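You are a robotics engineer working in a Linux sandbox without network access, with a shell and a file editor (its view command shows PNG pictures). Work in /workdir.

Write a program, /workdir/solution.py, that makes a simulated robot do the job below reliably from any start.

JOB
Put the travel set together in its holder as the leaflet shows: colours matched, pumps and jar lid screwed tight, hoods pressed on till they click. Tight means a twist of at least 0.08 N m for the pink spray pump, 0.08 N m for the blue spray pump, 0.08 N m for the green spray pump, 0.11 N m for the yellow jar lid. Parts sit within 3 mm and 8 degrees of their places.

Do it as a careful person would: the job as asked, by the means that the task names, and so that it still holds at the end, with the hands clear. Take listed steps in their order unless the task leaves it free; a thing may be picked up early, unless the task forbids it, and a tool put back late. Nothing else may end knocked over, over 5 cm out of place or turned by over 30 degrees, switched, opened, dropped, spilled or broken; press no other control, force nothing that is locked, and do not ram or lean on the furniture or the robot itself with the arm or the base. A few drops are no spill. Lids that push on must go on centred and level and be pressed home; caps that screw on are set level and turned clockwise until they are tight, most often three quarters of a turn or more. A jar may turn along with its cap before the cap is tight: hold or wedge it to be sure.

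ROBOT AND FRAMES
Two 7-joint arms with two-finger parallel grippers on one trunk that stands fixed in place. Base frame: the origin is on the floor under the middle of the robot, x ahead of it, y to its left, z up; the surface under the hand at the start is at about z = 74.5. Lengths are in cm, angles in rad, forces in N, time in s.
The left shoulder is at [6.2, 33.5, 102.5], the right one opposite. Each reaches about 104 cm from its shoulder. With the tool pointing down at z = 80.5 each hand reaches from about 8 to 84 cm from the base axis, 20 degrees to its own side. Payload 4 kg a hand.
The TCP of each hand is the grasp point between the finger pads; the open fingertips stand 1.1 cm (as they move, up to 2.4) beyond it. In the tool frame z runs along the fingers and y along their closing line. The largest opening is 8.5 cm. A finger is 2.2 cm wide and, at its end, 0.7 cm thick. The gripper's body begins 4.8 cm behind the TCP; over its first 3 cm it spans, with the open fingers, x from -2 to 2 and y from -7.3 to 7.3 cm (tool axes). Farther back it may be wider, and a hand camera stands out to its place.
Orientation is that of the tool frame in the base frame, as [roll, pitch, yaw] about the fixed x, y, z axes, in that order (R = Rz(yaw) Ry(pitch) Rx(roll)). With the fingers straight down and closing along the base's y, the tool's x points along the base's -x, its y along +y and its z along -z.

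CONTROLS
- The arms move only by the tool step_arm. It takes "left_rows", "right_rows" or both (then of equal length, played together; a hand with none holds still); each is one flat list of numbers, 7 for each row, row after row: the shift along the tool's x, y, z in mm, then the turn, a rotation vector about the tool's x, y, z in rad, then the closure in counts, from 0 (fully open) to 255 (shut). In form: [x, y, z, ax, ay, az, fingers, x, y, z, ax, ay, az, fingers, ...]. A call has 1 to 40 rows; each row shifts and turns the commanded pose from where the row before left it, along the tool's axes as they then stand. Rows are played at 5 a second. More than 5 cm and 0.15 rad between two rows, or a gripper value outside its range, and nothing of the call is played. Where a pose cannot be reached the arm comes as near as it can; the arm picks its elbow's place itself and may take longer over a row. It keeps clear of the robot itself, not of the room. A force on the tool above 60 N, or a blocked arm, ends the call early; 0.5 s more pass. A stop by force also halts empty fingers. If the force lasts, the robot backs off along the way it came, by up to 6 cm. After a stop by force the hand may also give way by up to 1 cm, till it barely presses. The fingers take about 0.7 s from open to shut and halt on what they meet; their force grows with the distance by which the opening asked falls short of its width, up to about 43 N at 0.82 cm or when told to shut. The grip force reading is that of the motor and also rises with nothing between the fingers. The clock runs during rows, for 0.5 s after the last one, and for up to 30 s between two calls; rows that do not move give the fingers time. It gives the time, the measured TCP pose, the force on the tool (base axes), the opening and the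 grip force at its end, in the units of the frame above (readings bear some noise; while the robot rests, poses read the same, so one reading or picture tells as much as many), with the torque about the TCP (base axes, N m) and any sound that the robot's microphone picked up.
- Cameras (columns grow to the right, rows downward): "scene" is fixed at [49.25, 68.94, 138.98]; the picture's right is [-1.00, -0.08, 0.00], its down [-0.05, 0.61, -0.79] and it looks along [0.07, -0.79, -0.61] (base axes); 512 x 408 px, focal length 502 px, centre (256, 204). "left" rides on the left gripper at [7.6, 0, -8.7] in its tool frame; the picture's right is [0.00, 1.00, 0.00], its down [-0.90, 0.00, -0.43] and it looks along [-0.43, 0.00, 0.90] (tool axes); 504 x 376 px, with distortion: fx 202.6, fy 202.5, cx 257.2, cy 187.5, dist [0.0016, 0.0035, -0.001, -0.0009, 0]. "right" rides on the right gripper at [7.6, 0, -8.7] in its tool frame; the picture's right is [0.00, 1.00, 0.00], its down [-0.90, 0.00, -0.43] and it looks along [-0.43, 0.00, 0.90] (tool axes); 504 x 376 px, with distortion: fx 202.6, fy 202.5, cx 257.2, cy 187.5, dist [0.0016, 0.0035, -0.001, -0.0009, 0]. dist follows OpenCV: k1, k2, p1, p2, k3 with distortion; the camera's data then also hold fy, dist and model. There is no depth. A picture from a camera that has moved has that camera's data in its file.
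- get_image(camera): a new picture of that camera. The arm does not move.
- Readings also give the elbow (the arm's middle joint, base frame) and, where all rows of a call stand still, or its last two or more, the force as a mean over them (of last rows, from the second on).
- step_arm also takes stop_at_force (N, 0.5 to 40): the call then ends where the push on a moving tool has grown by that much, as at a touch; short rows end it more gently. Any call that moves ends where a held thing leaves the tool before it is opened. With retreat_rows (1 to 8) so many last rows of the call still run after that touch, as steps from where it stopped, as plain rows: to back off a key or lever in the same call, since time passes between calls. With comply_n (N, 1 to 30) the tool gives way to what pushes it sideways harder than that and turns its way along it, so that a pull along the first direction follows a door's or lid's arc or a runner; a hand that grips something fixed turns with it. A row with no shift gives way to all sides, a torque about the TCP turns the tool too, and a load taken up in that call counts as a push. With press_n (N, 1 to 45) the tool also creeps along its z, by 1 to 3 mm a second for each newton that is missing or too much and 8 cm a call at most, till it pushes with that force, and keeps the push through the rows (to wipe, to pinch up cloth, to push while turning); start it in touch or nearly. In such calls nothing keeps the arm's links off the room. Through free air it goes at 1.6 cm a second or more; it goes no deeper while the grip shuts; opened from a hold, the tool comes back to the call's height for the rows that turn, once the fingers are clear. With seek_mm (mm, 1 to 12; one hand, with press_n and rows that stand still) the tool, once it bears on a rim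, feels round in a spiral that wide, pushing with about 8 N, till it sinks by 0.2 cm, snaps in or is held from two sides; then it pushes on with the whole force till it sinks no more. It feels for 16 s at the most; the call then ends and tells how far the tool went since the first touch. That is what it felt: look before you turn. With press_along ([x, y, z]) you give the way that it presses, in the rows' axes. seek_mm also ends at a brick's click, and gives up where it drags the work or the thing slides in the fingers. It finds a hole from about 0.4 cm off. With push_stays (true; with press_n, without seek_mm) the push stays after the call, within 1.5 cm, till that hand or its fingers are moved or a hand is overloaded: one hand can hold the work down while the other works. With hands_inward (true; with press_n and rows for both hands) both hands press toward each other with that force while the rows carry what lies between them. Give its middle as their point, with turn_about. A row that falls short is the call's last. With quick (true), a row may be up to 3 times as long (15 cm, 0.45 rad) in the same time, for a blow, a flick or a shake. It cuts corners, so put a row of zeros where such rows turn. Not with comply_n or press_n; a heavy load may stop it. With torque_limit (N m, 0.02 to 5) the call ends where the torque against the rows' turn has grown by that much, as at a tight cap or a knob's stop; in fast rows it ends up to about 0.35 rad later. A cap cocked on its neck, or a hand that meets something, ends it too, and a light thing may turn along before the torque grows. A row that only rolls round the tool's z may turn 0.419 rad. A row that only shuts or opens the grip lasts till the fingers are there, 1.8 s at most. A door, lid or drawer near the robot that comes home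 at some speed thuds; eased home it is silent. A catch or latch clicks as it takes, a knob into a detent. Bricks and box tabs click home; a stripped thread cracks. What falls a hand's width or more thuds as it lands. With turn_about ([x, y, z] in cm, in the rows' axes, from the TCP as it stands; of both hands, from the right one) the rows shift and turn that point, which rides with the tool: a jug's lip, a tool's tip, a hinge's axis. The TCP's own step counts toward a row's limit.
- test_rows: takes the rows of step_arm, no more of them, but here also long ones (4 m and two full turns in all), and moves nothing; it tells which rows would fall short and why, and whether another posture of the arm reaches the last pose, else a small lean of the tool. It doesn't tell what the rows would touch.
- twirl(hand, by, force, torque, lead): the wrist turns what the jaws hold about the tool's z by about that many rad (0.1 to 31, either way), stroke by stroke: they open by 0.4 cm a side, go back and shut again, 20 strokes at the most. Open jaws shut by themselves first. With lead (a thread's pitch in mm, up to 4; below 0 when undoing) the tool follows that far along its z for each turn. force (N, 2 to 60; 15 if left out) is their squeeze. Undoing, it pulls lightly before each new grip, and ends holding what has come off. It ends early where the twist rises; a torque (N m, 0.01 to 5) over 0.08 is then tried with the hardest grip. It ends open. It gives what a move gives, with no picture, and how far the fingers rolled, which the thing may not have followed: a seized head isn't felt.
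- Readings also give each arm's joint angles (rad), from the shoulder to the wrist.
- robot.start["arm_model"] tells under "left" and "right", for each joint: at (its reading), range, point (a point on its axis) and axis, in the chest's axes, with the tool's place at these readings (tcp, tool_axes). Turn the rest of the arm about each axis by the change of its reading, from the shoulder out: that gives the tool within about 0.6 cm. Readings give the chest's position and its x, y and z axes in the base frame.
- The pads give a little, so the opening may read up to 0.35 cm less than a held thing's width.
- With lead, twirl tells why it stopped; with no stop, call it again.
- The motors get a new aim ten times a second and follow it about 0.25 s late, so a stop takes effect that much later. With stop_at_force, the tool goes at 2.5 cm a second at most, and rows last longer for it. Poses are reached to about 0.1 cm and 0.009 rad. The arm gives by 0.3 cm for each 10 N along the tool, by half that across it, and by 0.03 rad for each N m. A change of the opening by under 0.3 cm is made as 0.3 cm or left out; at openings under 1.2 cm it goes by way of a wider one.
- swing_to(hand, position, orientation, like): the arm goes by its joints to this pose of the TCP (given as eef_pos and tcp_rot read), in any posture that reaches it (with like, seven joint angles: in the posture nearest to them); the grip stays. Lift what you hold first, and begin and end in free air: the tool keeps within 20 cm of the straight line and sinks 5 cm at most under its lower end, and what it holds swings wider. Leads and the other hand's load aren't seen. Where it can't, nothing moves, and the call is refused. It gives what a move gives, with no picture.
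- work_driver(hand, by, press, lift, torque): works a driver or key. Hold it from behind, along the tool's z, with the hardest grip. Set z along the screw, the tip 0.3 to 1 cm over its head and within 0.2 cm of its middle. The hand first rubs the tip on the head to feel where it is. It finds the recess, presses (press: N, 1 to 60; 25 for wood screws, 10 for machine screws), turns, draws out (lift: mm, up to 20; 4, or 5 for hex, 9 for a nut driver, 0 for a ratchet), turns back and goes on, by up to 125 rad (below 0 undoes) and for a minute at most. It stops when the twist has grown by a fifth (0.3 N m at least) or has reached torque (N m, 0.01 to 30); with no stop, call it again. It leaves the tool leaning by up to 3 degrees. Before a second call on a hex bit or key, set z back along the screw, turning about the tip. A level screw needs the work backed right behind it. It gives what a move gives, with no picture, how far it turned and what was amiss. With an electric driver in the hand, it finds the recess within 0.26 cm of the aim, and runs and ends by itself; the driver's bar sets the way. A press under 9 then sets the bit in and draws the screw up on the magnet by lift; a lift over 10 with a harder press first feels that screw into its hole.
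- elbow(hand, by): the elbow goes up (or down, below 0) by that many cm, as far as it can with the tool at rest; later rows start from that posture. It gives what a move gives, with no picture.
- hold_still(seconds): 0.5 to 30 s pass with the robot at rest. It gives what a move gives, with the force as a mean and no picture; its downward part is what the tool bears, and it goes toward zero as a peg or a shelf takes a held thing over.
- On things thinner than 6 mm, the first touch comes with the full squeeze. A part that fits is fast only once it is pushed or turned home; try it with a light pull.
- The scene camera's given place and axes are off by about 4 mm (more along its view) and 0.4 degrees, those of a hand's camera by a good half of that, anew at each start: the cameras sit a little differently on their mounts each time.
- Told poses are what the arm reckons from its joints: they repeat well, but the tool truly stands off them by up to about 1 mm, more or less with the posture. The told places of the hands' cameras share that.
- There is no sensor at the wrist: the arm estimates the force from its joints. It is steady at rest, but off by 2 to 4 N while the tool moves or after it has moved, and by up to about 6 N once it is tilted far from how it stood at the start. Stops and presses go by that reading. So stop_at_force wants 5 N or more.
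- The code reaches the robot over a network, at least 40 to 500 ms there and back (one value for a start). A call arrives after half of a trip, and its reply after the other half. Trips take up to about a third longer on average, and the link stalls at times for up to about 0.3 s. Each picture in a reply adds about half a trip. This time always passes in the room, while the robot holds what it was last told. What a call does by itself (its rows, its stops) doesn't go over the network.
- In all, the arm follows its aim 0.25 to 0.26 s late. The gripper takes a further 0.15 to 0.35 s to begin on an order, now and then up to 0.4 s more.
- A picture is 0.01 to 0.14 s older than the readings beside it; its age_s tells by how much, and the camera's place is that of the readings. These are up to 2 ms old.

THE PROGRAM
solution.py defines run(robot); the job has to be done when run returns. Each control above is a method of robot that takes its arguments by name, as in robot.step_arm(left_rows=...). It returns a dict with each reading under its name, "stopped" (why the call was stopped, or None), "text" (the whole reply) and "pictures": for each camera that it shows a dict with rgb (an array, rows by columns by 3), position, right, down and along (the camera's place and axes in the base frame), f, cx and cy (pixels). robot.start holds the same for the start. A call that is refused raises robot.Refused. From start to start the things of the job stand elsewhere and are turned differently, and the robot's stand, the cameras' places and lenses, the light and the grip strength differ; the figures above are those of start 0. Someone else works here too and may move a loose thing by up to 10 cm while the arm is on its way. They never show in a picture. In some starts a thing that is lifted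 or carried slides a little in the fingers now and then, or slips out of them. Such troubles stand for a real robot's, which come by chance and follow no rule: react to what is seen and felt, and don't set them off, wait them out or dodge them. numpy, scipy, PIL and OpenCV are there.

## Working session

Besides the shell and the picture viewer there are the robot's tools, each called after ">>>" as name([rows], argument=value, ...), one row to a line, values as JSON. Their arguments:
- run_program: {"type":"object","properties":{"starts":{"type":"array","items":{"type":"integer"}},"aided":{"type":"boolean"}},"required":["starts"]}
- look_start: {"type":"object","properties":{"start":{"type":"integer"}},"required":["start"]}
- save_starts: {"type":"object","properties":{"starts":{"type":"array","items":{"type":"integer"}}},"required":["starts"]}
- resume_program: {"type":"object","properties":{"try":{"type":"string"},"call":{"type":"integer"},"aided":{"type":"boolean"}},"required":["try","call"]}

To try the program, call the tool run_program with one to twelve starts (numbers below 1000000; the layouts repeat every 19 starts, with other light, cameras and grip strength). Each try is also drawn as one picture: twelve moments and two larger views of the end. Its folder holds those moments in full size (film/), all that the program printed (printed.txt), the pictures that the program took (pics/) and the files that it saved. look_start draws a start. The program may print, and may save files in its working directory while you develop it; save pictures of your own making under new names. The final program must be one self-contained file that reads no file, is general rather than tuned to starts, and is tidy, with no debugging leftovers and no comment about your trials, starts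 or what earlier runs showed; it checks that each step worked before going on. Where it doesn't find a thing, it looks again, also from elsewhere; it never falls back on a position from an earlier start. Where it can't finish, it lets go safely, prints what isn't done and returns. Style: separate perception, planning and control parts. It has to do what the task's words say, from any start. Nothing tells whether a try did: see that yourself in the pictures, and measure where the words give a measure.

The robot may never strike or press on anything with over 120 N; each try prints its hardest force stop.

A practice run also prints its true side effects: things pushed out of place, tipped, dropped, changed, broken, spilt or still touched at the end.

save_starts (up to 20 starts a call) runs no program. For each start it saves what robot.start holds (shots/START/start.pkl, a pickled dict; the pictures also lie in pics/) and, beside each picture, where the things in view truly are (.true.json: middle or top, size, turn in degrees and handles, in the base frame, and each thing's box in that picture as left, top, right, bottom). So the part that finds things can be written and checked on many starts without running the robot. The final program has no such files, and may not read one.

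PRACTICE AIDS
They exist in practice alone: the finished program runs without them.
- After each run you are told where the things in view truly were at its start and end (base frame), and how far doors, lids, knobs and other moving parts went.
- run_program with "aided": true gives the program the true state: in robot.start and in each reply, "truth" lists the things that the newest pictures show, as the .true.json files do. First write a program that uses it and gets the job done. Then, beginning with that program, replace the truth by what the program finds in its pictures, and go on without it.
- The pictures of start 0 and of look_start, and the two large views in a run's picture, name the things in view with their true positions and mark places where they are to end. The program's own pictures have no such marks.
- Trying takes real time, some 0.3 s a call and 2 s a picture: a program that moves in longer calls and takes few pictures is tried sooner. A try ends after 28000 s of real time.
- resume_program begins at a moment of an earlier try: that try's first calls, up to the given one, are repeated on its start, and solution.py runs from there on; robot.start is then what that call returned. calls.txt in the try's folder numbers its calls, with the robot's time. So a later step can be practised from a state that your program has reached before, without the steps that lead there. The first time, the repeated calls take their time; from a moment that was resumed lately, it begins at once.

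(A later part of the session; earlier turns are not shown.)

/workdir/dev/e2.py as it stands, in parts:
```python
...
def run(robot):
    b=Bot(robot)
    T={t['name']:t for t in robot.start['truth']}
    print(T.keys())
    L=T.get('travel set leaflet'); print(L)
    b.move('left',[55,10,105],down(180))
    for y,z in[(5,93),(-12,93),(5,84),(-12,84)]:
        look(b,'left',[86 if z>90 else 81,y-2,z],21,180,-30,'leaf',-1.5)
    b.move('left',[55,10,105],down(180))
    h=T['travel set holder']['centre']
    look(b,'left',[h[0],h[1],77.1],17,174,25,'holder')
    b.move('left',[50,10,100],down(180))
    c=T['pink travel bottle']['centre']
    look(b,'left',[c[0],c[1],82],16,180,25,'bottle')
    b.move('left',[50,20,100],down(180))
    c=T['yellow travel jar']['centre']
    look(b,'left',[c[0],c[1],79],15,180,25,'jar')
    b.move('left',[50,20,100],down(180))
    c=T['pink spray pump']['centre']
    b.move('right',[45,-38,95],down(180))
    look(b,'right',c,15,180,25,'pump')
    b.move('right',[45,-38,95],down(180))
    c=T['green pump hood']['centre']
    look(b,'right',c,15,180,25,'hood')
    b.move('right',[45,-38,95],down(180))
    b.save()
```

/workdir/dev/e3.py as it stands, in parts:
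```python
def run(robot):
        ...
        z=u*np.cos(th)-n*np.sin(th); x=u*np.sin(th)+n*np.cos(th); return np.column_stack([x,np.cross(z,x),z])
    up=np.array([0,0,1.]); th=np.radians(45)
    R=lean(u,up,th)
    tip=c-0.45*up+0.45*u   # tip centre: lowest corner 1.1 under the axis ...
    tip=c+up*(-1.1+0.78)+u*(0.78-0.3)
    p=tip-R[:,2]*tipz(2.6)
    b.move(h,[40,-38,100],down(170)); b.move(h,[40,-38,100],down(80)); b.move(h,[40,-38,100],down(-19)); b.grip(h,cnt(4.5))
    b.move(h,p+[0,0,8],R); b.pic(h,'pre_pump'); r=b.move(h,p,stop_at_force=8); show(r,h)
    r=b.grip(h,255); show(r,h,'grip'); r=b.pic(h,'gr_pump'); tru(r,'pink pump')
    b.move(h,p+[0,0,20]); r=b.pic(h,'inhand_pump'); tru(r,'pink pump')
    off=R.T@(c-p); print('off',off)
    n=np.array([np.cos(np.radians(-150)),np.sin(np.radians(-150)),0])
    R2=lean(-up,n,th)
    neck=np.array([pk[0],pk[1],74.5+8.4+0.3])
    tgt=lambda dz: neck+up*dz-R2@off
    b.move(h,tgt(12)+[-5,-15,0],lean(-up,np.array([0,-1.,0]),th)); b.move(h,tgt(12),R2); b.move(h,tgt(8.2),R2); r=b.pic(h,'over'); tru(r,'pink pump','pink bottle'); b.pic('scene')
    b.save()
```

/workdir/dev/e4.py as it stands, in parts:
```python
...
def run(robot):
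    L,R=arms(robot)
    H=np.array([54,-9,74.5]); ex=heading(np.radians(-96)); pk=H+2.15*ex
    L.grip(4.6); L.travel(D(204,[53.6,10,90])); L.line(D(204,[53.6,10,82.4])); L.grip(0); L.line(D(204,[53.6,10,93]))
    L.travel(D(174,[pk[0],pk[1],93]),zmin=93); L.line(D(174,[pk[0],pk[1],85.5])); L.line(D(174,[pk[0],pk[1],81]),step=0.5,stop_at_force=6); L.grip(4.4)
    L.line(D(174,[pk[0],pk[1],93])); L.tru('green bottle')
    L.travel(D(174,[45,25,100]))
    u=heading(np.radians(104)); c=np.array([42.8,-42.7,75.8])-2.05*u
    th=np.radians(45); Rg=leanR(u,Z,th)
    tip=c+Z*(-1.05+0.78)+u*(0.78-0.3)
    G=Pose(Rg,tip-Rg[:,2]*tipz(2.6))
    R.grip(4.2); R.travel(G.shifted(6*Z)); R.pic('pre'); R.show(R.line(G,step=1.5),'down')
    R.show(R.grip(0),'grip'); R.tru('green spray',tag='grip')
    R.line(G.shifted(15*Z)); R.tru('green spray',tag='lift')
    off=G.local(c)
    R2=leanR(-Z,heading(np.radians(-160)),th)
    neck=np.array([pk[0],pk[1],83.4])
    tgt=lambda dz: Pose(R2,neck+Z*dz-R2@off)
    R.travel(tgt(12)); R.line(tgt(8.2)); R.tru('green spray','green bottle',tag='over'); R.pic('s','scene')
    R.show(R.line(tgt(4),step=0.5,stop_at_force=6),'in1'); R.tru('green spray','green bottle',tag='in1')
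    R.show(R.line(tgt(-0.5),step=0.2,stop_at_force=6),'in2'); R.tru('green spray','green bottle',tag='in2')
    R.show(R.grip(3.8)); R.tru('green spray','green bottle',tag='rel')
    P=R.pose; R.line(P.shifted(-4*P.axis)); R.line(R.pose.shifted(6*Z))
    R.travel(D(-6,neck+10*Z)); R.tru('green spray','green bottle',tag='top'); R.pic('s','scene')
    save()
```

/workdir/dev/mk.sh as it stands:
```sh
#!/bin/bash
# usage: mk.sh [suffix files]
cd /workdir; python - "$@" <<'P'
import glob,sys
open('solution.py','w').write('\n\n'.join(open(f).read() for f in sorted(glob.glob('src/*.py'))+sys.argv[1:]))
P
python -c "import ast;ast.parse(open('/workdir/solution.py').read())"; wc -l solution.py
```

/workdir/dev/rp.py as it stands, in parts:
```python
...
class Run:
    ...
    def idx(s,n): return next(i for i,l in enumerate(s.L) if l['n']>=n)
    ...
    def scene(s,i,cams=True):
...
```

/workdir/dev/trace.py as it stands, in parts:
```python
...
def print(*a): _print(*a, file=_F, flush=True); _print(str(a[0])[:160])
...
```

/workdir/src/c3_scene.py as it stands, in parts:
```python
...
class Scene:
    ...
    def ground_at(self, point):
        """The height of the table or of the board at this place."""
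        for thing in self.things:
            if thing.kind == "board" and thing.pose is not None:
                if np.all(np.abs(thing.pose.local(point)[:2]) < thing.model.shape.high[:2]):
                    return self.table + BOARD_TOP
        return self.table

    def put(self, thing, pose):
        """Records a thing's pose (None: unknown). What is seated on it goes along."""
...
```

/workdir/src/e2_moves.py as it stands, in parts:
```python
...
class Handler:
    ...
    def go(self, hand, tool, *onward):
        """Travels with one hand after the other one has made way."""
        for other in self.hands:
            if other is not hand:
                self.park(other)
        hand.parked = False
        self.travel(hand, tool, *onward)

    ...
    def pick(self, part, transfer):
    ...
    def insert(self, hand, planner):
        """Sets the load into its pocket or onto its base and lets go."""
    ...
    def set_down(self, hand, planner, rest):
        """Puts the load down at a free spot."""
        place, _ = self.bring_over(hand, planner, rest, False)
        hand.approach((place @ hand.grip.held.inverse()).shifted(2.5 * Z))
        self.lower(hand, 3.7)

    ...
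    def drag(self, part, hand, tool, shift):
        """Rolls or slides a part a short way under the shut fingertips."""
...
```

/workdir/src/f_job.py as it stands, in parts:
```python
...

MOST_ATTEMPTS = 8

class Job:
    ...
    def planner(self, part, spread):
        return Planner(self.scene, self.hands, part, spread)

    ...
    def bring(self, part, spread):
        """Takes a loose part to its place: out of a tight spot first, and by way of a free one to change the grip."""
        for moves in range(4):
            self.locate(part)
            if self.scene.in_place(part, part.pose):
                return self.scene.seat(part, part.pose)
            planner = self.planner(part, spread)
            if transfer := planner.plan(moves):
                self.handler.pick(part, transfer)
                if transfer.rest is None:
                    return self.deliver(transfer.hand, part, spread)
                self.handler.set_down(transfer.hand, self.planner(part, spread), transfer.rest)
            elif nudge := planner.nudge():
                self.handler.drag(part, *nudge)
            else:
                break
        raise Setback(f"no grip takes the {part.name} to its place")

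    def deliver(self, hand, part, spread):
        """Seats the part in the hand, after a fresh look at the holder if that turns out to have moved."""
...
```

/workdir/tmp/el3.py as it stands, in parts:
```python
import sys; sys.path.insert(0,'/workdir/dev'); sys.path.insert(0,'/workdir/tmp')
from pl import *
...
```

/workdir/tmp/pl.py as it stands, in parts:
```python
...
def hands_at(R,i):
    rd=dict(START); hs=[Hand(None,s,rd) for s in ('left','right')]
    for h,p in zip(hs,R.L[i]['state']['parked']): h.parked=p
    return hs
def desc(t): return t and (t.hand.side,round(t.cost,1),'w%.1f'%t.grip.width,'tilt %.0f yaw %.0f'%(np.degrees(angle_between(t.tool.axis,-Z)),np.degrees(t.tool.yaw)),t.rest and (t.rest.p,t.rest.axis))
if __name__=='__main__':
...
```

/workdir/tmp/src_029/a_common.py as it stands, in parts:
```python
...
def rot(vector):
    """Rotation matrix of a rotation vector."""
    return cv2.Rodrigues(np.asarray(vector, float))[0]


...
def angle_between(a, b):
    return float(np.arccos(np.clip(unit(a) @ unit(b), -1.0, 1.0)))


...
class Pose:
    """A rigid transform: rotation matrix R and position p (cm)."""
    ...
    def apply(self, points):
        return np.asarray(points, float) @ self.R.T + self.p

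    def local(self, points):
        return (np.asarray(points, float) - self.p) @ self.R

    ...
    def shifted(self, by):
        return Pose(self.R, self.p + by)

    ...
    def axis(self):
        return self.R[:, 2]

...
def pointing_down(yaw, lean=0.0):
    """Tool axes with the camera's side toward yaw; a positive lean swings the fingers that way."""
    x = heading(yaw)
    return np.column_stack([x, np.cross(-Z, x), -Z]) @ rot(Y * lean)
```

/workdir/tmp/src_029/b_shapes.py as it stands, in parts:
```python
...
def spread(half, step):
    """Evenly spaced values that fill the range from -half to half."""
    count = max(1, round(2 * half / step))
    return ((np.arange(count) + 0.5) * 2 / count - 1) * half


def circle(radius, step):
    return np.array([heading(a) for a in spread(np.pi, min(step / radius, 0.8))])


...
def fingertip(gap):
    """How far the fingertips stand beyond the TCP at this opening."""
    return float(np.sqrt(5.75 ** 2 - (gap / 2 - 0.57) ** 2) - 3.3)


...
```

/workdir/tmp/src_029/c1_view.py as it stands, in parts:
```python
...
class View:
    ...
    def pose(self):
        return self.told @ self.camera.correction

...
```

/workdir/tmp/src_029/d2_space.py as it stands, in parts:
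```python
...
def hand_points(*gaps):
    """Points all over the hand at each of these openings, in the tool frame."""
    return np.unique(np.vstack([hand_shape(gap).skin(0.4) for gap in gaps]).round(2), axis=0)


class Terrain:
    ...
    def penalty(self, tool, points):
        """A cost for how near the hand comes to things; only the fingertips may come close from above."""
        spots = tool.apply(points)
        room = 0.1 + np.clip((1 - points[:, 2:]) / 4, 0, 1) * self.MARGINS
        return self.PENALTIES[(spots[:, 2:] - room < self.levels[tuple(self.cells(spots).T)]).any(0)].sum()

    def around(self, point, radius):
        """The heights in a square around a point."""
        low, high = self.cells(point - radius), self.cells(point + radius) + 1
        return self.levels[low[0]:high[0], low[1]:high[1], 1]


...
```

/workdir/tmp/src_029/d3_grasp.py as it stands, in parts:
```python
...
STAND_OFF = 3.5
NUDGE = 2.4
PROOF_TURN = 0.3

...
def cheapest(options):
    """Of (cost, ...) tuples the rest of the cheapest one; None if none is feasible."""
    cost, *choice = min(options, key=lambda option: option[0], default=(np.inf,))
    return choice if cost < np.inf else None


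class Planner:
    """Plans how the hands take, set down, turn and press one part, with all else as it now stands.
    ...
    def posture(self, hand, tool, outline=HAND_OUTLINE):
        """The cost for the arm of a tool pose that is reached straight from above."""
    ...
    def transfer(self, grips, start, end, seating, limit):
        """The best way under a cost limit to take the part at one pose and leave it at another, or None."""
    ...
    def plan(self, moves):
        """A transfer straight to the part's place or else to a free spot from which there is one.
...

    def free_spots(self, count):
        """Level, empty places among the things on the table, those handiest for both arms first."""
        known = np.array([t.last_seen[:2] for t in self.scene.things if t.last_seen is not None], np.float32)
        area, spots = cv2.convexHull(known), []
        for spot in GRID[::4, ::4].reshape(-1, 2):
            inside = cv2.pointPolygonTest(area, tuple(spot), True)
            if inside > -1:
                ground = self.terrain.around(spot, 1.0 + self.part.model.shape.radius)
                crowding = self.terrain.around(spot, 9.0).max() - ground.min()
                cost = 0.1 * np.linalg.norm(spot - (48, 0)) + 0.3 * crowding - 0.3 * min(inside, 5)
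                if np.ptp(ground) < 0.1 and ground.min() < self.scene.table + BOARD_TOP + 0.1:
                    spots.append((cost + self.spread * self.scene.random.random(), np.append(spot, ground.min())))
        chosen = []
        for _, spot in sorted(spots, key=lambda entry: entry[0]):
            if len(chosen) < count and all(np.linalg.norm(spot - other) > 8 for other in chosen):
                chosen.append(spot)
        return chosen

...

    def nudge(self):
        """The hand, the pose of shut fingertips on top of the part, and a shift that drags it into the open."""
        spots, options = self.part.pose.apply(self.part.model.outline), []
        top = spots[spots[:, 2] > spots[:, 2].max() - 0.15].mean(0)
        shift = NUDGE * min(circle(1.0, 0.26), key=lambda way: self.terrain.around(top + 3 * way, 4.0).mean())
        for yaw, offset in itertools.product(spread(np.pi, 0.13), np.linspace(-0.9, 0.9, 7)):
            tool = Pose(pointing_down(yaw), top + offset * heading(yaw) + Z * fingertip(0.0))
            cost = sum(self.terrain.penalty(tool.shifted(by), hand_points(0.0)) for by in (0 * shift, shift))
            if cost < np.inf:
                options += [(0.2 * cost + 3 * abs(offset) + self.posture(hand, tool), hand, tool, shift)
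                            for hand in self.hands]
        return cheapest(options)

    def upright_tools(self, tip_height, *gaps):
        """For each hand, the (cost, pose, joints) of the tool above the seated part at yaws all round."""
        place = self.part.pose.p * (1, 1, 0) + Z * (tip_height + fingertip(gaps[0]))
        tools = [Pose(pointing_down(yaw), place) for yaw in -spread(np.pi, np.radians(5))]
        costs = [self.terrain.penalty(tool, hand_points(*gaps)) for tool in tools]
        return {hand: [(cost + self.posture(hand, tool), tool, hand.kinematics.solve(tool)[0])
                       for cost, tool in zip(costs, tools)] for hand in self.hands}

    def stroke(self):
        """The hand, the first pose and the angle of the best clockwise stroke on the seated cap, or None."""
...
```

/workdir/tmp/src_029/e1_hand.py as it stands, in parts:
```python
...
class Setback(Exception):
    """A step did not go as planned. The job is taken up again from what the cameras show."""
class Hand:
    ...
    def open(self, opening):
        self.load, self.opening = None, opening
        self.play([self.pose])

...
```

```bash
cd /workdir && python - <<'EOF'
p='src/d3_grasp.py'; s=open(p).read()
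old=s[s.index('    def nudge(self):'):s.index('    def upright_tools')]
new='''    def nudge(self):
        """The hand, the pose of shut fingertips on top of the part, and a shift that drags it into the open.

        A round part rolls half as far as the fingertips go. It has to stay under them, and on its board.
        """
        spots, centre, options = self.part.pose.apply(self.part.model.outline), self.part.centre, []
        way = min(circle(1.0, 0.26), key=lambda way: self.terrain.around(centre + 3 * way, 4.0).mean()
                  + 10 * abs(self.scene.ground_at(centre + (NUDGE + 0.3) * way) - self.scene.ground_at(centre)))
        for lean, yaw, offset in itertools.product((0, 0.2, 0.4), spread(np.pi, 0.2), np.linspace(-0.9, 0.9, 7)):
            turn = rot(np.cross(Z, way) * lean) @ pointing_down(yaw)
            depths, course = spots @ turn[:, 2], -way @ turn[:, :2]
            top = spots[depths < depths.min() + 0.15].mean(0)
            roll = min(NUDGE, *((FINGERTIPS - np.sign(course) * (offset, 0)) / (np.abs(course) + 1e-6)))
            tool = Pose(turn, top - turn @ (offset, 0, fingertip(0.0)))
            shift = 2 * roll * (way - Z * np.tan(lean / 2))
            cost = sum(self.terrain.penalty(tool.shifted(by), hand_points(0.0)) for by in (0 * shift, shift))
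            if cost < np.inf and roll > 0.3:
                options += [(0.2 * cost + 3 * lean + abs(offset) - 5 * roll + self.posture(hand, tool),
                             hand, tool, shift) for hand in self.hands]
        return cheapest(options)

'''
s=s.replace(old,new).replace('NUDGE = 2.4\n','NUDGE = 1.0\nFINGERTIPS = np.array([0.95, 0.6])  # half the flat end of the shut fingers, less a margin\n')
s=s.replace('''    def free_spots(self, count):''','''    def wants_nudge(self, transfer, moves):
        """Whether the part had better be dragged first: no transfer, or an awkward one of a part that can roll."""
        lying = abs(self.part.pose.axis[2]) < 0.5
        if transfer is None:
            return lying or self.part.kind != "pump"
        return lying and not self.part.is_square and transfer.cost > 12.5 + 2 * (self.spread + moves)

    def free_spots(self, count):''')
open(p,'w').write(s)
p='src/f_job.py'; s=open(p).read()
old=s[s.index('            if transfer := planner.plan(moves):'):s.index('        raise Setback(f"no grip takes')]
new='''            transfer = planner.plan(moves)
            if nudge := planner.wants_nudge(transfer, moves) and planner.nudge():
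                self.handler.drag(part, *nudge)
            elif transfer:
                self.handler.pick(part, transfer)
                if transfer.rest is None:
                    return self.deliver(transfer.hand, part, spread)
                self.handler.set_down(transfer.hand, self.planner(part, spread), transfer.rest)
            else:
                break
'''
s=s.replace(old,new).replace('for moves in range(4):','for moves in range(6):').replace('MOST_ATTEMPTS = 8','MOST_ATTEMPTS = 10')
open(p,'w').write(s)
EOF
cat > tmp/nd.py <<'EOF'
import sys; sys.path.insert(0,'/workdir/tmp')
from pl import *
for name,n,part in (('029_start126',549,'green pump'),('029_start126',579,'green pump'),('029_start126',655,'green pump'),('029_start126',696,'green pump'),('029_start131',252,'pink pump'),('029_start131',312,'pink pump'),('029_start128',200,'green bottle')):
    R=Run(name); i=R.idx(n); S=R.scene(i); p=next(t for t in S.things if t.name==part); rack=S.things[1]
    print(name,n,rack.pose.local(p.centre),p.pose.axis@rack.pose.R)
    for k in range(3):
        P=Planner(S,hands_at(R,i),p,0.0); t0=time.time(); t=P.plan(k); t1=time.time(); nd=P.nudge()
        print('   plan',desc(t) and desc(t)[:4],t and 'slant %.2f'%t.tool.R[2,1],P.wants_nudge(t,k),'%.1fs %.1fs'%(t1-t0,time.time()-t1),nd and (nd[0].side,'tilt %.0f'%np.degrees(angle_between(nd[1].axis,-Z)),nd[2]@rack.pose.R))
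        if not nd or not P.wants_nudge(t,k): break
        sh=nd[2]*(1,1,0); ax=p.pose.axis; S.put(p,p.pose.shifted(sh/2+ax*(ax@sh)/2))
EOF
python tmp/nd.py
```

```text
029_start126 549 [0.4  8.07 2.06] [1.   0.02 0.  ]
   plan ('right', np.float64(16.4), 'w0.4', 'tilt 37 yaw 81') slant -0.59 True 2.4s 0.3s ('right', 'tilt 11', array([-0.25,  1.95, -0.2 ]))
   plan ('right', np.float64(10.1), 'w2.5', 'tilt 30 yaw 76') slant -0.50 False 2.2s 0.3s ('right', 'tilt 23', array([-1.85,  0.25, -0.38]))
029_start126 579 [0.5  7.56 2.06] [ 1. -0.  0.]
   plan None None True 1.3s 0.4s ('right', 'tilt 11', array([-0.25,  1.95, -0.2 ]))
   plan ('right', np.float64(12.6), 'w0.4', 'tilt 30 yaw -102') slant 0.50 False 2.9s 0.3s ('right', 'tilt 23', array([-1.58,  1.22, -0.41]))
029_start126 655 [0.45 8.66 2.06] [ 1.    0.04 -0.  ]
   plan ('right', np.float64(12.3), 'w0.4', 'tilt 31 yaw -101') slant 0.51 False 2.6s 0.3s ('right', 'tilt 11', array([-1.58,  1.22, -0.2 ]))
029_start126 696 [-7.23 17.23  1.26] [0.99 0.13 0.  ]
   plan ('right', np.float64(17.8), 'w0.4', 'tilt 35 yaw 77') slant 0.56 True 2.6s 0.4s ('right', 'tilt 11', array([ 0.76, -1.85, -0.2 ]))
   plan ('right', np.float64(11.7), 'w0.4', 'tilt 19 yaw -97') slant -0.32 False 2.6s 0.6s ('right', 'tilt 0', array([ 1.21, -1.59,  0.  ]))
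029_start131 252 [4.64 1.16 2.06] [1.   0.01 0.  ]
   plan None None True 1.4s 0.3s ('right', 'tilt 11', array([-0.26, -1.94, -0.2 ]))
   plan ('left', np.float64(18.8), 'w0.7', 'tilt 26 yaw -88') slant -0.44 True 2.9s 0.3s ('right', 'tilt 0', array([ 0.25, -1.9 , -0.  ]))
   plan ('left', np.float64(18.2), 'w0.7', 'tilt 18 yaw 90') slant 0.31 True 3.0s 0.5s ('right', 'tilt 0', array([ 0.26, -1.98, -0.  ]))
029_start131 312 [ 4.58 -1.27  2.06] [ 1.   -0.03  0.  ]
   plan ('left', np.float64(14.0), 'w2.5', 'tilt 20 yaw 89') slant 0.34 True 3.0s 0.5s ('right', 'tilt 0', array([ 0.76, -1.85, -0.  ]))
   plan ('right', np.float64(9.5), 'w2.5', 'tilt 21 yaw 84') slant 0.26 False 3.1s 0.7s ('right', 'tilt 0', array([ 1.85, -0.77,  0.  ]))
029_start128 200 [-43.38  -1.87   2.21] [1.   0.09 0.03]
   plan None None True 0.5s 0.9s ('left', 'tilt 0', array([-1.12,  1.66,  0.  ]))
   plan None None True 0.5s 1.0s ('left', 'tilt 0', array([-0.14,  2.  ,  0.  ]))
   plan None None True 0.5s 1.1s ('left', 'tilt 0', array([-0.14,  2.  ,  0.  ]))
```

```bash
cd /workdir && dev/mk.sh dev/trace.py && python -c "import ast;ast.parse(open('solution.py').read())" && awk 'length>120' src/*.py | head; df -h /workdir | tail -1; du -sh runs
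```

```text
2403 solution.py
/dev/vda        252G  5.5G   76G   7% /
3.7G	runs
```

>>> run_program(starts=[145,150,156,164,169,142,147,140])

```text
start 145: the program ran to its end; ended at 1527 s after 932 calls; force stops 0; side effects: none; picture: runs/030_start145/film.png
truly, at the start (base frame, cm): travel set holder middle [33.2, -7.8, 75.8], turned -113.0 degrees; pink travel bottle middle [50.4, 18.1, 79.5], turned 175.0 degrees; blue travel bottle middle [28.2, 24.3, 78.7], turned 92.0 degrees; green travel bottle middle [39.1, 13.5, 79.5], turned 51.0 degrees; yellow travel jar middle [27.4, 16.5, 76.6], turned 27.0 degrees; pink spray pump middle [46.2, -19.6, 75.8], turned -90.0 degrees; pink pump hood middle [32.1, -35.0, 76.6], turned 135.0 degrees; blue spray pump middle [42.6, -45.1, 76.6], turned 75.0 degrees; blue pump hood middle [35.1, -29.7, 76.6], turned -139.0 degrees; green spray pump middle [49.8, -35.2, 76.6], turned 167.0 degrees; green pump hood middle [48.5, -41.9, 76.6], turned -171.0 degrees; yellow jar lid middle [50.5, 5.6, 75.7], turned 110.0 degrees; pump rack middle [41.6, -34.7, 78.2], turned -105.0 degrees; bottle board middle [42.6, 17.0, 74.9], turned -91.0 degrees; teal face towel middle [61.6, -63.9, 76.5], its own corners [[67.7, -73.8, 75.9], [54.8, -64.0, 74.8], [54.3, -65.2, 78.6], [71.9, -54.8, 74.8]], 32% lying open; travel set leaflet middle [76.6, -14.7, 87.8], turned -107.0 degrees
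truly, at the end (base frame, cm): travel set holder middle [33.3, -7.9, 75.8], turned -114.0 degrees; pink travel bottle middle [36.9, 0.1, 79.2], turned 66.0 degrees; blue travel bottle middle [34.7, -4.9, 79.2], turned 154.0 degrees; green travel bottle middle [32.5, -9.8, 79.2], turned -114.0 degrees; yellow travel jar middle [30.0, -15.5, 77.1], turned 66.0 degrees; pink spray pump middle [36.9, 0.1, 80.9], turned 66.0 degrees; pink pump hood middle [36.9, 0.1, 85.1], turned 8.0 degrees; blue spray pump middle [34.7, -4.9, 80.9], turned -118.0 degrees; blue pump hood middle [34.7, -4.9, 85.1], turned -127.0 degrees; green spray pump middle [32.5, -9.8, 80.9], turned -54.0 degrees; green pump hood middle [32.5, -9.8, 85.1], turned -91.0 degrees; yellow jar lid middle [30.0, -15.5, 79.1], turned 95.0 degrees; pump rack middle [41.6, -34.7, 78.2], turned -105.0 degrees; teal face towel middle [61.6, -63.9, 76.5], its own corners [[67.7, -73.8, 75.9], [54.8, -64.0, 74.8], [54.3, -65.2, 78.6], [71.9, -54.8, 74.8]], 32% lying open
green bottle: the green bottle is no longer where it was
The travel set is complete.

start 150: the program ran to its end; ended at 1478 s after 993 calls; force stops 0; side effects: none; picture: runs/030_start150/film.png
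truly, at the start (base frame, cm): travel set holder middle [37.5, 12.4, 75.8], turned 169.0 degrees; pink travel bottle middle [32.8, 47.2, 79.5], turned -143.0 degrees; blue travel bottle middle [43.9, 28.1, 79.5], turned -85.0 degrees; green travel bottle middle [41.0, 38.5, 79.5], turned 154.0 degrees; yellow travel jar middle [27.0, 24.9, 77.1], turned -14.0 degrees; pink spray pump middle [42.6, -26.4, 76.6], turned 1.0 degrees; pink pump hood middle [43.2, -34.3, 76.6], turned -16.0 degrees; blue spray pump middle [32.9, -21.4, 77.3], turned -148.0 degrees; blue pump hood middle [28.4, -21.2, 75.8], turned 143.0 degrees; green spray pump middle [31.4, -11.0, 75.8], turned -140.0 degrees; green pump hood middle [48.4, -11.7, 75.8], turned -83.0 degrees; yellow jar lid middle [46.2, 43.8, 75.9], turned 100.0 degrees; pump rack middle [41.5, -24.0, 78.2], turned -90.0 degrees; bottle board middle [38.2, 35.1, 74.9], turned -105.0 degrees; travel set leaflet middle [76.0, -1.2, 87.8], turned -105.0 degrees
truly, at the end (base frame, cm): travel set holder middle [37.6, 12.4, 75.8], turned 169.0 degrees; pink travel bottle middle [46.2, 10.9, 79.2], turned -101.0 degrees; blue travel bottle middle [40.9, 11.9, 79.2], turned 79.0 degrees; green travel bottle middle [35.6, 12.8, 79.2], turned 78.0 degrees; yellow travel jar middle [29.5, 14.0, 77.1], turned -13.0 degrees; pink spray pump middle [46.2, 10.9, 80.9], turned 46.0 degrees; pink pump hood middle [46.2, 10.9, 85.1], turned -144.0 degrees; blue spray pump middle [40.9, 11.9, 80.9], turned -155.0 degrees; blue pump hood middle [40.9, 11.9, 85.1], turned 120.0 degrees; green spray pump middle [35.6, 12.8, 80.9], turned 54.0 degrees; green pump hood middle [35.6, 12.8, 85.1], turned -161.0 degrees; yellow jar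 lid middle [29.5, 14.0, 79.1], turned -6.0 degrees; teal face towel middle [61.5, -49.0, 76.5], its own corners [[67.7, -58.8, 75.9], [54.8, -49.0, 74.8], [54.3, -50.2, 78.6], [71.9, -39.8, 74.8]], 32% lying open; bottle board middle [38.2, 35.1, 74.9], turned -105.0 degrees; pump rack middle [41.5, -24.0, 78.2], turned -90.0 degrees
green pump: the green pump is no longer where it was
The travel set is complete.

start 156: the program ran to its end; ended at 1467 s after 924 calls; force stops 0; side effects: none; picture: runs/030_start156/film.png
truly, at the start (base frame, cm): travel set holder middle [34.0, -3.2, 75.8], turned -91.0 degrees; pink travel bottle middle [42.2, 20.0, 79.5], turned -156.0 degrees; blue travel bottle middle [55.0, 25.1, 79.5], turned -145.0 degrees; green travel bottle middle [31.7, 38.2, 76.1], turned -23.0 degrees; yellow travel jar middle [41.2, 28.1, 77.4], turned 176.0 degrees; pink spray pump middle [34.2, -37.5, 75.9], turned -176.0 degrees; pink pump hood middle [55.6, -21.5, 75.7], turned -18.0 degrees; blue spray pump middle [46.1, -45.3, 75.8], turned 149.0 degrees; blue pump hood middle [45.4, -34.2, 76.6], turned 46.0 degrees; green spray pump middle [47.4, -22.1, 75.8], turned -90.0 degrees; green pump hood middle [37.6, -47.0, 75.8], turned 57.0 degrees; yellow jar lid middle [44.7, 36.3, 75.8], turned 142.0 degrees; pump rack middle [46.5, -34.0, 78.2], turned -90.0 degrees; bottle board middle [48.4, 24.7, 74.9], turned -92.0 degrees; travel set leaflet middle [79.2, -8.1, 87.8], turned -90.0 degrees; teal face towel middle [66.5, -59.0, 76.5], its own corners [[72.7, -68.8, 75.9], [59.8, -59.0, 74.8], [59.3, -60.2, 78.6], [76.9, -49.8, 74.8]], 32% lying open
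truly, at the end (base frame, cm): travel set holder middle [34.0, -3.3, 75.8], turned -91.0 degrees; pink travel bottle middle [34.2, 5.4, 79.2], turned -1.0 degrees; blue travel bottle middle [34.1, 0.0, 79.2], turned 179.0 degrees; green travel bottle middle [33.9, -5.4, 79.2], turned 87.0 degrees; yellow travel jar middle [33.8, -11.6, 77.1], turned -3.0 degrees; pink spray pump middle [34.2, 5.4, 80.9], turned -18.0 degrees; pink pump hood middle [34.2, 5.4, 85.1], turned -7.0 degrees; blue spray pump middle [34.1, 0.0, 80.9], turned -25.0 degrees; blue pump hood middle [34.1, 0.0, 85.1], turned -177.0 degrees; green spray pump middle [33.9, -5.4, 80.9], turned -67.0 degrees; green pump hood middle [33.9, -5.4, 85.1], turned -155.0 degrees; yellow jar lid middle [33.8, -11.6, 79.1], turned -75.0 degrees; pump rack middle [46.5, -34.0, 78.2], turned -90.0 degrees; teal face towel middle [66.5, -59.0, 76.5], its own corners [[72.7, -68.8, 75.9], [59.8, -59.0, 74.8], [59.3, -60.2, 78.6], [76.9, -49.8, 74.8]], 32% lying open; bottle board middle [48.4, 24.7, 74.9], turned -92.0 degrees
green bottle: the green bottle is no longer where it was
The travel set is complete.

start 164: the program ran to its end; ended at 1531 s after 1016 calls; force stops 0; side effects: none; picture: runs/030_start164/film.png
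truly, at the start (base frame, cm): travel set holder middle [33.2, -7.8, 75.8], turned -113.0 degrees; pink travel bottle middle [50.4, 18.1, 79.5], turned 175.0 degrees; blue travel bottle middle [28.2, 24.3, 78.7], turned 92.0 degrees; green travel bottle middle [39.1, 13.5, 79.5], turned 51.0 degrees; yellow travel jar middle [27.4, 16.5, 76.6], turned 27.0 degrees; pink spray pump middle [46.2, -19.6, 75.8], turned -90.0 degrees; pink pump hood middle [32.1, -35.0, 76.6], turned 135.0 degrees; blue spray pump middle [42.6, -45.1, 76.6], turned 75.0 degrees; blue pump hood middle [35.1, -29.7, 76.6], turned -139.0 degrees; green spray pump middle [49.8, -35.2, 76.6], turned 167.0 degrees; green pump hood middle [48.5, -41.9, 76.6], turned -171.0 degrees; yellow jar lid middle [50.5, 5.6, 75.7], turned 110.0 degrees; pump rack middle [41.6, -34.7, 78.2], turned -105.0 degrees; bottle board middle [42.6, 17.0, 74.9], turned -91.0 degrees; teal face towel middle [61.6, -63.9, 76.5], its own corners [[67.7, -73.8, 75.9], [54.8, -64.0, 74.8], [54.3, -65.2, 78.6], [71.9, -54.8, 74.8]], 32% lying open; travel set leaflet middle [76.6, -14.7, 87.8], turned -107.0 degrees
truly, at the end (base frame, cm): travel set holder middle [33.4, -7.7, 75.8], turned -114.0 degrees; pink travel bottle middle [36.9, 0.3, 79.2], turned -25.0 degrees; blue travel bottle middle [34.7, -4.6, 79.2], turned 156.0 degrees; green travel bottle middle [32.5, -9.6, 79.2], turned 155.0 degrees; yellow travel jar middle [30.0, -15.3, 77.1], turned -116.0 degrees; pink spray pump middle [36.9, 0.3, 80.9], turned 39.0 degrees; pink pump hood middle [36.9, 0.3, 85.1], turned -156.0 degrees; blue spray pump middle [34.7, -4.6, 80.9], turned -158.0 degrees; blue pump hood middle [34.7, -4.6, 85.1], turned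 -107.0 degrees; pump rack middle [41.6, -34.7, 78.2], turned -105.0 degrees; teal face towel middle [61.6, -63.9, 76.5], its own corners [[67.7, -73.8, 75.9], [54.8, -64.0, 74.8], [54.3, -65.2, 78.6], [71.9, -54.8, 74.8]], 32% lying open
yellow jar: the yellow jar slipped out of the fingers
The travel set is complete.

start 169: the program ran to its end; ended at 1780 s after 956 calls; force stops 0; side effects: none; picture: runs/030_start169/film.png
truly, at the start (base frame, cm): travel set holder middle [37.5, 12.4, 75.8], turned 169.0 degrees; pink travel bottle middle [32.8, 47.2, 79.5], turned -143.0 degrees; blue travel bottle middle [43.9, 28.1, 79.5], turned -85.0 degrees; green travel bottle middle [41.0, 38.5, 79.5], turned 154.0 degrees; yellow travel jar middle [27.0, 24.9, 77.1], turned -14.0 degrees; pink spray pump middle [42.6, -26.4, 76.6], turned 1.0 degrees; pink pump hood middle [43.2, -34.3, 76.6], turned -16.0 degrees; blue spray pump middle [32.9, -21.4, 77.3], turned -148.0 degrees; blue pump hood middle [28.4, -21.2, 75.8], turned 143.0 degrees; green spray pump middle [31.4, -11.0, 75.8], turned -140.0 degrees; green pump hood middle [48.4, -11.7, 75.8], turned -83.0 degrees; yellow jar lid middle [46.2, 43.8, 75.9], turned 100.0 degrees; bottle board middle [38.2, 35.1, 74.9], turned -105.0 degrees; pump rack middle [41.5, -24.0, 78.2], turned -90.0 degrees; travel set leaflet middle [76.0, -1.2, 87.8], turned -105.0 degrees
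truly, at the end (base frame, cm): travel set holder middle [37.6, 12.4, 75.8], turned 169.0 degrees; pink travel bottle middle [46.2, 10.8, 79.2], turned 169.0 degrees; blue travel bottle middle [40.9, 11.8, 79.2], turned 169.0 degrees; green travel bottle middle [35.6, 12.8, 79.2], turned 169.0 degrees; yellow travel jar middle [29.5, 13.9, 77.1], turned -13.0 degrees; pink spray pump middle [46.2, 10.8, 80.9], turned -4.0 degrees; pink pump hood middle [46.2, 10.8, 85.1], turned 126.0 degrees; blue spray pump middle [40.9, 11.8, 80.9], turned 58.0 degrees; blue pump hood middle [40.9, 11.8, 85.1], turned 85.0 degrees; green spray pump middle [35.6, 12.8, 80.9], turned 85.0 degrees; green pump hood middle [35.6, 12.8, 85.1], turned -149.0 degrees; yellow jar lid middle [29.5, 13.9, 79.1], turned -34.0 degrees; teal face towel middle [61.5, -49.0, 76.5], its own corners [[67.7, -58.8, 75.9], [54.8, -49.0, 74.8], [54.3, -50.2, 78.6], [71.9, -39.8, 74.8]], 32% lying open; bottle board middle [38.2, 35.1, 74.9], turned -105.0 degrees; pump rack middle [41.5, -24.0, 78.2], turned -90.0 degrees
The travel set is complete.

start 142: the program ran to its end; ended at 1666 s after 1048 calls; force stops 0; side effects: none; picture: runs/030_start142/film.png
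truly, at the start (base frame, cm): travel set holder middle [50.0, -3.5, 75.8], turned 65.0 degrees; pink travel bottle middle [64.2, 20.7, 79.5], turned 6.0 degrees; blue travel bottle middle [41.8, 12.2, 76.1], turned 14.0 degrees; green travel bottle middle [51.1, 41.9, 76.1], turned -130.0 degrees; yellow travel jar middle [43.4, 33.5, 76.6], turned 179.0 degrees; pink spray pump middle [51.3, -24.1, 75.8], turned -132.0 degrees; pink pump hood middle [57.2, -29.0, 76.6], turned 95.0 degrees; blue spray pump middle [49.4, -31.7, 76.6], turned -120.0 degrees; blue pump hood middle [50.4, -39.6, 76.6], turned 97.0 degrees; green spray pump middle [56.2, -35.0, 76.6], turned 118.0 degrees; green pump hood middle [65.1, -47.1, 75.7], turned -176.0 degrees; yellow jar lid middle [55.1, 15.8, 75.9], turned -54.0 degrees; pump rack middle [57.5, -34.3, 78.2], turned -88.0 degrees; bottle board middle [56.5, 24.0, 74.9], turned -90.0 degrees
truly, at the end (base frame, cm): travel set holder middle [50.0, -3.6, 75.8], turned 64.0 degrees; pink travel bottle middle [46.3, -11.4, 79.2], turned -118.0 degrees; blue travel bottle middle [48.7, -6.5, 79.2], turned -116.0 degrees; green travel bottle middle [51.0, -1.7, 79.2], turned -116.0 degrees; yellow travel jar middle [53.7, 3.9, 77.1], turned -118.0 degrees; pink spray pump middle [46.3, -11.4, 80.9], turned -97.0 degrees; pink pump hood middle [46.3, -11.4, 85.1], turned -19.0 degrees; blue spray pump middle [48.7, -6.5, 80.9], turned -8.0 degrees; blue pump hood middle [48.7, -6.5, 85.1], turned 124.0 degrees; green spray pump middle [51.0, -1.7, 80.9], turned 142.0 degrees; green pump hood middle [51.0, -1.7, 85.1], turned -151.0 degrees; yellow jar lid middle [53.7, 3.9, 79.1], turned -58.0 degrees; pump rack middle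 [57.5, -34.3, 78.2], turned -88.0 degrees; teal face towel middle [76.5, -59.0, 76.5], its own corners [[82.7, -68.8, 75.9], [69.8, -59.0, 74.8], [69.3, -60.2, 78.6], [86.9, -49.8, 74.8]], 32% lying open; bottle board middle [56.5, 24.0, 74.9], turned -90.0 degrees
green bottle: the green bottle is no longer where it was
blue pump: the blue pump slipped out of the fingers
The travel set is complete.

start 147: the program ran to its end; ended at 1393 s after 930 calls; force stops 0; side effects: none; picture: runs/030_start147/film.png
truly, at the start (base frame, cm): travel set holder middle [58.8, -3.2, 75.8], turned 157.0 degrees; pink travel bottle middle [57.2, 22.2, 79.5], turned 91.0 degrees; blue travel bottle middle [51.4, 11.3, 76.1], turned 114.0 degrees; green travel bottle middle [39.2, 26.4, 78.7], turned 107.0 degrees; yellow travel jar middle [40.4, 35.9, 76.6], turned 167.0 degrees; pink spray pump middle [55.6, -44.7, 76.6], turned -38.0 degrees; pink pump hood middle [43.2, -26.9, 76.6], turned -175.0 degrees; blue spray pump middle [61.2, -35.4, 76.6], turned -74.0 degrees; blue pump hood middle [38.1, -22.1, 75.8], turned -100.0 degrees; green spray pump middle [55.2, -20.7, 75.8], turned 106.0 degrees; green pump hood middle [38.3, -35.9, 75.8], turned -125.0 degrees; yellow jar lid middle [56.5, 37.4, 75.9], turned -21.0 degrees; pump rack middle [52.1, -35.8, 78.2], turned -87.0 degrees; bottle board middle [54.6, 27.8, 74.9], turned -87.0 degrees; travel set leaflet middle [84.5, -9.0, 87.8], turned -87.0 degrees; teal face towel middle [71.5, -59.0, 76.5], its own corners [[77.7, -68.8, 75.9], [64.8, -59.0, 74.8], [64.3, -60.2, 78.6], [81.9, -49.8, 74.8]], 32% lying open
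truly, at the end (base frame, cm): travel set holder middle [59.0, -3.2, 75.8], turned 157.0 degrees; pink travel bottle middle [67.0, -6.6, 79.2], turned -25.0 degrees; blue travel bottle middle [62.1, -4.5, 79.2], turned -24.0 degrees; green travel bottle middle [57.1, -2.4, 79.2], turned 156.0 degrees; yellow travel jar middle [51.4, 0.0, 77.1], turned -115.0 degrees; pink spray pump middle [67.0, -6.6, 80.9], turned -71.0 degrees; pink pump hood middle [67.0, -6.6, 85.1], turned 139.0 degrees; blue spray pump middle [62.1, -4.5, 80.9], turned 173.0 degrees; blue pump hood middle [62.1, -4.5, 85.1], turned 83.0 degrees; green spray pump middle [57.1, -2.4, 80.9], turned -79.0 degrees; green pump hood middle [57.1, -2.4, 85.1], turned -167.0 degrees; yellow jar lid middle [51.4, 0.0, 79.1], turned 80.0 degrees; pump rack middle [52.1, -35.8, 78.2], turned -87.0 degrees; teal face towel middle [71.5, -59.0, 76.5], its own corners [[77.7, -68.8, 75.9], [64.8, -59.0, 74.8], [64.3, -60.2, 78.6], [81.9, -49.8, 74.8]], 32% lying open; bottle board middle [54.6, 27.8, 74.9], turned -87.0 degrees
The travel set is complete.

start 140: the program ran to its end; ended at 1877 s after 1012 calls; force stops 0; side effects: none; picture: runs/030_start140/film.png
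truly, at the start (base frame, cm): travel set holder middle [48.5, -8.8, 75.8], turned -138.0 degrees; pink travel bottle middle [37.3, 25.3, 79.5], turned -180.0 degrees; blue travel bottle middle [27.8, 22.7, 78.7], turned -86.0 degrees; green travel bottle middle [41.1, 17.3, 79.5], turned -52.0 degrees; yellow travel jar middle [50.0, 7.8, 77.0], turned -27.0 degrees; pink spray pump middle [29.6, -43.7, 75.7], turned 162.0 degrees; pink pump hood middle [41.9, -25.8, 75.8], turned -116.0 degrees; blue spray pump middle [28.0, -29.9, 75.8], turned -80.0 degrees; blue pump hood middle [39.8, -50.5, 76.6], turned 106.0 degrees; green spray pump middle [39.7, -45.0, 76.6], turned 11.0 degrees; green pump hood middle [45.0, -50.8, 76.6], turned 163.0 degrees; yellow jar lid middle [30.7, 11.4, 75.1], turned -31.0 degrees; pump rack middle [41.9, -40.9, 78.2], turned -80.0 degrees; teal face towel middle [61.6, -63.9, 76.5], its own corners [[67.7, -73.8, 75.9], [54.8, -64.0, 74.8], [54.3, -65.2, 78.6], [71.9, -54.8, 74.8]], 32% lying open; bottle board middle [47.4, 21.2, 74.9], turned -73.0 degrees; travel set leaflet middle [77.9, -15.8, 87.8], turned -69.0 degrees
truly, at the end (base frame, cm): travel set holder middle [48.7, -8.9, 75.8], turned -137.0 degrees; pink travel bottle middle [55.1, -3.1, 79.2], turned -138.0 degrees; blue travel bottle middle [51.1, -6.7, 79.2], turned -48.0 degrees; green travel bottle middle [47.2, -10.3, 79.2], turned 133.0 degrees; yellow travel jar middle [42.6, -14.6, 77.1], turned -47.0 degrees; pink spray pump middle [55.1, -3.1, 80.9], turned 90.0 degrees; pink pump hood middle [55.1, -3.1, 85.1], turned -163.0 degrees; blue spray pump middle [51.1, -6.7, 80.9], turned 134.0 degrees; blue pump hood middle [51.1, -6.7, 85.1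], turned -97.0 degrees; green spray pump middle [47.2, -10.3, 80.9], turned -123.0 degrees; green pump hood middle [47.2, -10.3, 85.1], turned -29.0 degrees; yellow jar lid middle [42.6, -14.6, 79.1], turned -51.0 degrees; pump rack middle [41.9, -40.9, 78.2], turned -80.0 degrees; teal face towel middle [61.6, -63.9, 76.5], its own corners [[67.7, -73.8, 75.9], [54.8, -64.0, 74.8], [54.3, -65.2, 78.6], [71.9, -54.8, 74.8]], 32% lying open; bottle board middle [47.4, 21.2, 74.9], turned -73.0 degrees
green hood: the green hood slipped out of the fingers
The travel set is complete.
```

View /workdir/runs/030_start164/film.png

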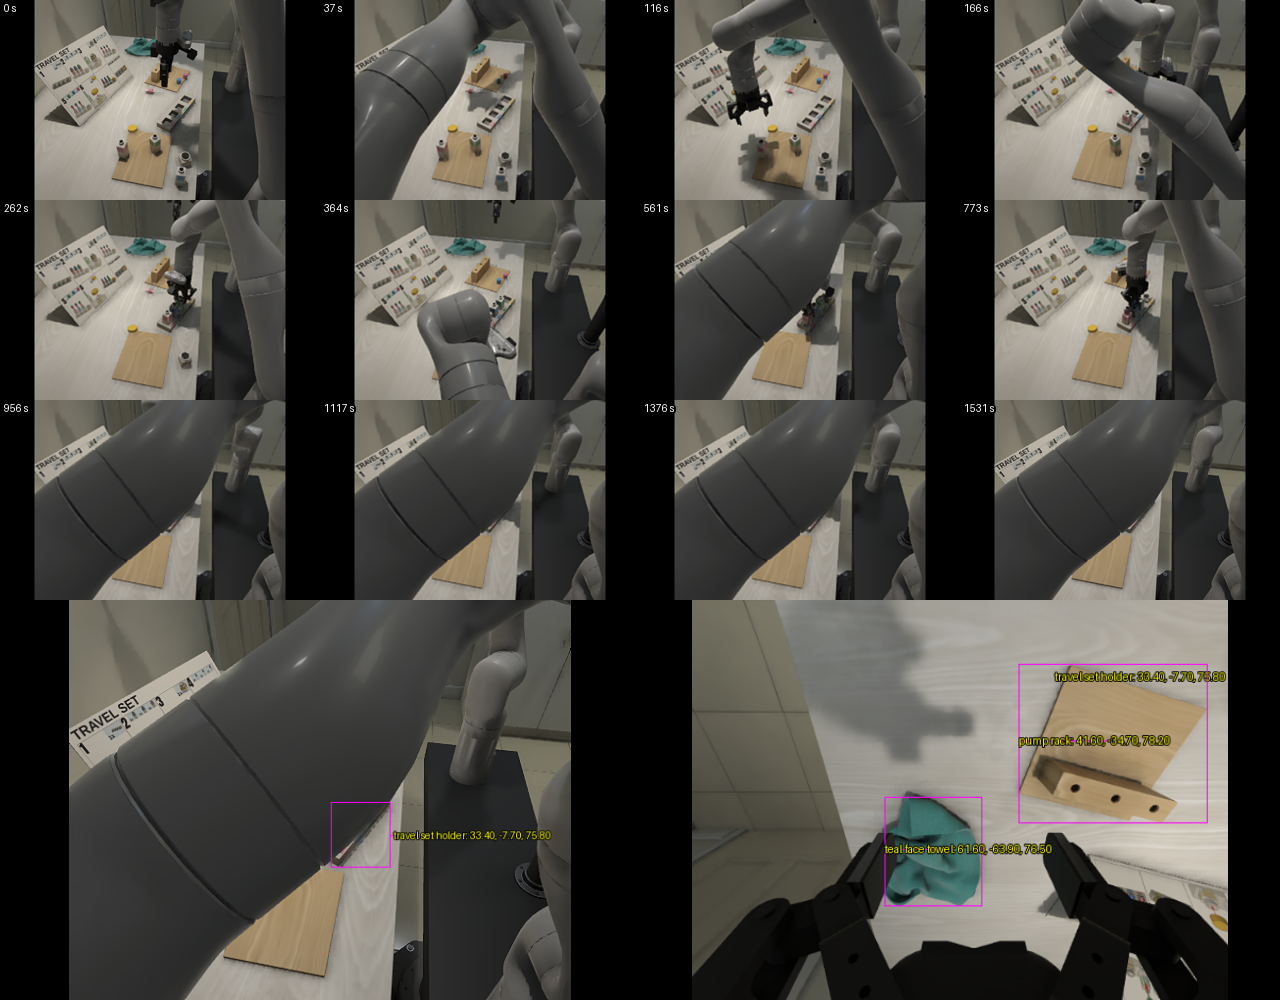

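```bash
cd /workdir && for s in 145 150 164 169 142 147 140 156; do echo "-- $s"; sed 's/np.float64//g; s/array//g; s/  */ /g' runs/030_start$s/trace.txt | grep -B2 -A3 "NUDGE (" | grep "located\|NUDGE\|plan" | cut -c1-140; grep -c nearmast runs/030_start$s/trace.txt; grep "ELBOW\|leant" runs/030_start$s/trace.txt | cut -c1-130; done
```

```text
-- 145
 852.2 #512 located [ 49.27 -37.39 76.56] [-0.23 -0.97 -0. ] 
 852.2 #512 plan ('right', (15.5), 'w0.4+0.7', 'tilt 32 yaw -103', 'RELAY')
 852.2 #512 NUDGE ('right', ([ 50.06, -37.35, 80.13]), 'tilt 11 yaw -24', ([ 1.98, -0.26, -0.2 ]))
 887.4 #532 located [ 50.15 -37.56 76.56] [-0.22 -0.98 -0. ] 
1
 732.1 #448     ELBOW left [7.11, 1.81, 130.69] -> [19.0, 13.21, 137.3] tcp [0.02 0.05 0.03]
 773.4 #465     ELBOW left [7.5, 2.0, 130.89] -> [15.2, 9.9, 136.41] tcp [ 0.01  0.   -0.01]
 811.9 #483     ELBOW left [4.79, -1.79, 126.2] -> [16.29, 10.9, 136.8] tcp [ 0.02 -0.04  0.03]
-- 150
 340.7 #253 located [ 42.66 -28.73 76.56] [ 0.02 -1. -0. ] 
 340.7 #253 plan None
 340.7 #253 NUDGE ('right', ([ 41.89, -28.5 , 80.13]), 'tilt 11 yaw 0', ([-1.94, 0.26, -0.2 ]))
 372.3 #273 located [ 41.99 -28.7 76.56] [-0. -1. -0.] 
 372.3 #273 plan ('left', (22.3), 'w0.7+0.7', 'tilt 27 yaw 92', 'RELAY')
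 372.3 #273 NUDGE ('right', ([ 41.85, -28.53, 80.2 ]), 'tilt 0 yaw 0', ([-1.9 , 0.25, 0. ]))
 405.3 #293 located [ 41.24 -28.7 76.56] [-0. -1. -0.] 
 405.3 #293 plan ('left', (18.5), 'w0.7+0.7', 'tilt 20 yaw 90', 'RELAY')
 405.3 #293 NUDGE ('right', ([ 41.22, -28.53, 80.15]), 'tilt 0 yaw 174', ([-1.94, -0.25, 0. ]))
 438.6 #313 located [ 39.81 -28.74 76.56] [ 0. -1. -0.] 
1
 495.7 #349     ELBOW right [6.3, -5.11, 134.01] -> [13.69, -9.5, 136.5] tcp [ 0.05 -0.04 -0.04]
 714.1 #484     ELBOW right [-1.1, -8.88, 136.3] -> [8.09, -15.77, 140.79] tcp [ 0.07 -0.04 -0.09]
 724.5 #490     ELBOW right [7.71, -6.02, 134.72] -> [13.4, -9.29, 136.48] tcp [0.   0.03 0.02]
-- 164
 873.6 #570 located [ 49.27 -37.27 76.56] [-0.24 -0.97 -0. ] 
 873.6 #570 plan ('right', (15.3), 'w0.4+0.7', 'tilt 36 yaw -106', 'RELAY')
 873.6 #570 NUDGE ('right', ([ 50.1 , -37.24, 80.08]), 'tilt 11 yaw 162', ([ 1.95, -0.26, -0.2 ]))
 905.3 #590 located [ 50.15 -37.45 76.56] [-0.23 -0.97 -0. ] 
0
 758.1 #505     ELBOW left [6.89, 1.3, 130.18] -> [15.91, 10.59, 136.69] tcp [-0.01  0.    0.02]
 777.7 #514     ELBOW left [9.38, 4.11, 132.9] -> [15.6, 10.2, 136.5] tcp [0.   0.03 0.03]
 815.4 #531     ELBOW left [9.42, 4.12, 132.9] -> [15.7, 10.4, 136.62] tcp [0.03 0.04 0.04]
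 836.5 #541     ELBOW left [7.1, 1.5, 130.41] -> [16.9, 11.42, 136.9] tcp [-0.02  0.03 -0.02]
-- 169
 446.7 #260 located [ 42.54 -28.72 76.56] [ 0.02 -1. -0. ] 
 446.7 #260 plan None
 446.7 #260 NUDGE ('right', ([ 41.77, -28.49, 80.13]), 'tilt 11 yaw 0', ([-1.94, 0.26, -0.2 ]))
 485.9 #280 located [ 41.35 -28.64 76.56] [ 0.01 -1. -0. ] 
 485.9 #280 plan ('right', (22.0), 'w0.4+0.7', 'tilt 20 yaw 87', 'RELAY')
 485.9 #280 NUDGE ('right', ([ 41.42, -28.46, 80.18]), 'tilt 0 yaw 0', ([-1.9 , 0.25, 0. ]))
 526.2 #300 located [ 40.59 -28.62 76.56] [ 0.01 -1. -0. ] 
2
 590.6 #333     ELBOW right [-0.98, -9.19, 136.5] -> [8.6, -16.61, 141.11] tcp [ 0.01 -0.04 -0.02]
 604.0 #339     ELBOW right [8.09, -6.3, 134.99] -> [13.4, -9.41, 136.61] tcp [-0.02  0.01 -0.02]
 806.5 #433     ELBOW right [1.99, -7.98, 136.12] -> [10.29, -17.89, 141.48] tcp [ 0.03 -0.06 -0.06]
 879.7 #470     ELBOW left [7.69, 5.7, 134.41] -> [12.31, 8.31, 135.91] tcp [-0.04 -0.02 -0.02]
-- 142
0
-- 147
0
-- 140
0
1094.8 #594     ELBOW right [6.6, -8.7, 136.8] -> [13.1, -18.59, 141.4] tcp [ 0.04  0.02 -0.01]
-- 156
2
 440.6 #299     ELBOW left [9.2, 0.9, 129.58] -> [15.39, 6.78, 134.09] tcp [ 0.04 -0.03  0.03]
 445.8 #303     ELBOW left [5.32, 1.01, 129.89] -> [17.38, 12.41, 137.4] tcp [0.07 0.   0.02]
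1372.5 #869     ELBOW left [7.42, -1.4, 126.71] -> [19.81, 7.8, 133.29] tcp [ 0.04 -0.01  0.01]
1418.5 #895     ELBOW left [4.99, -3.9, 122.69] -> [16.11, 5.21, 132.4] tcp [-0.01  0.01 -0.02]
```

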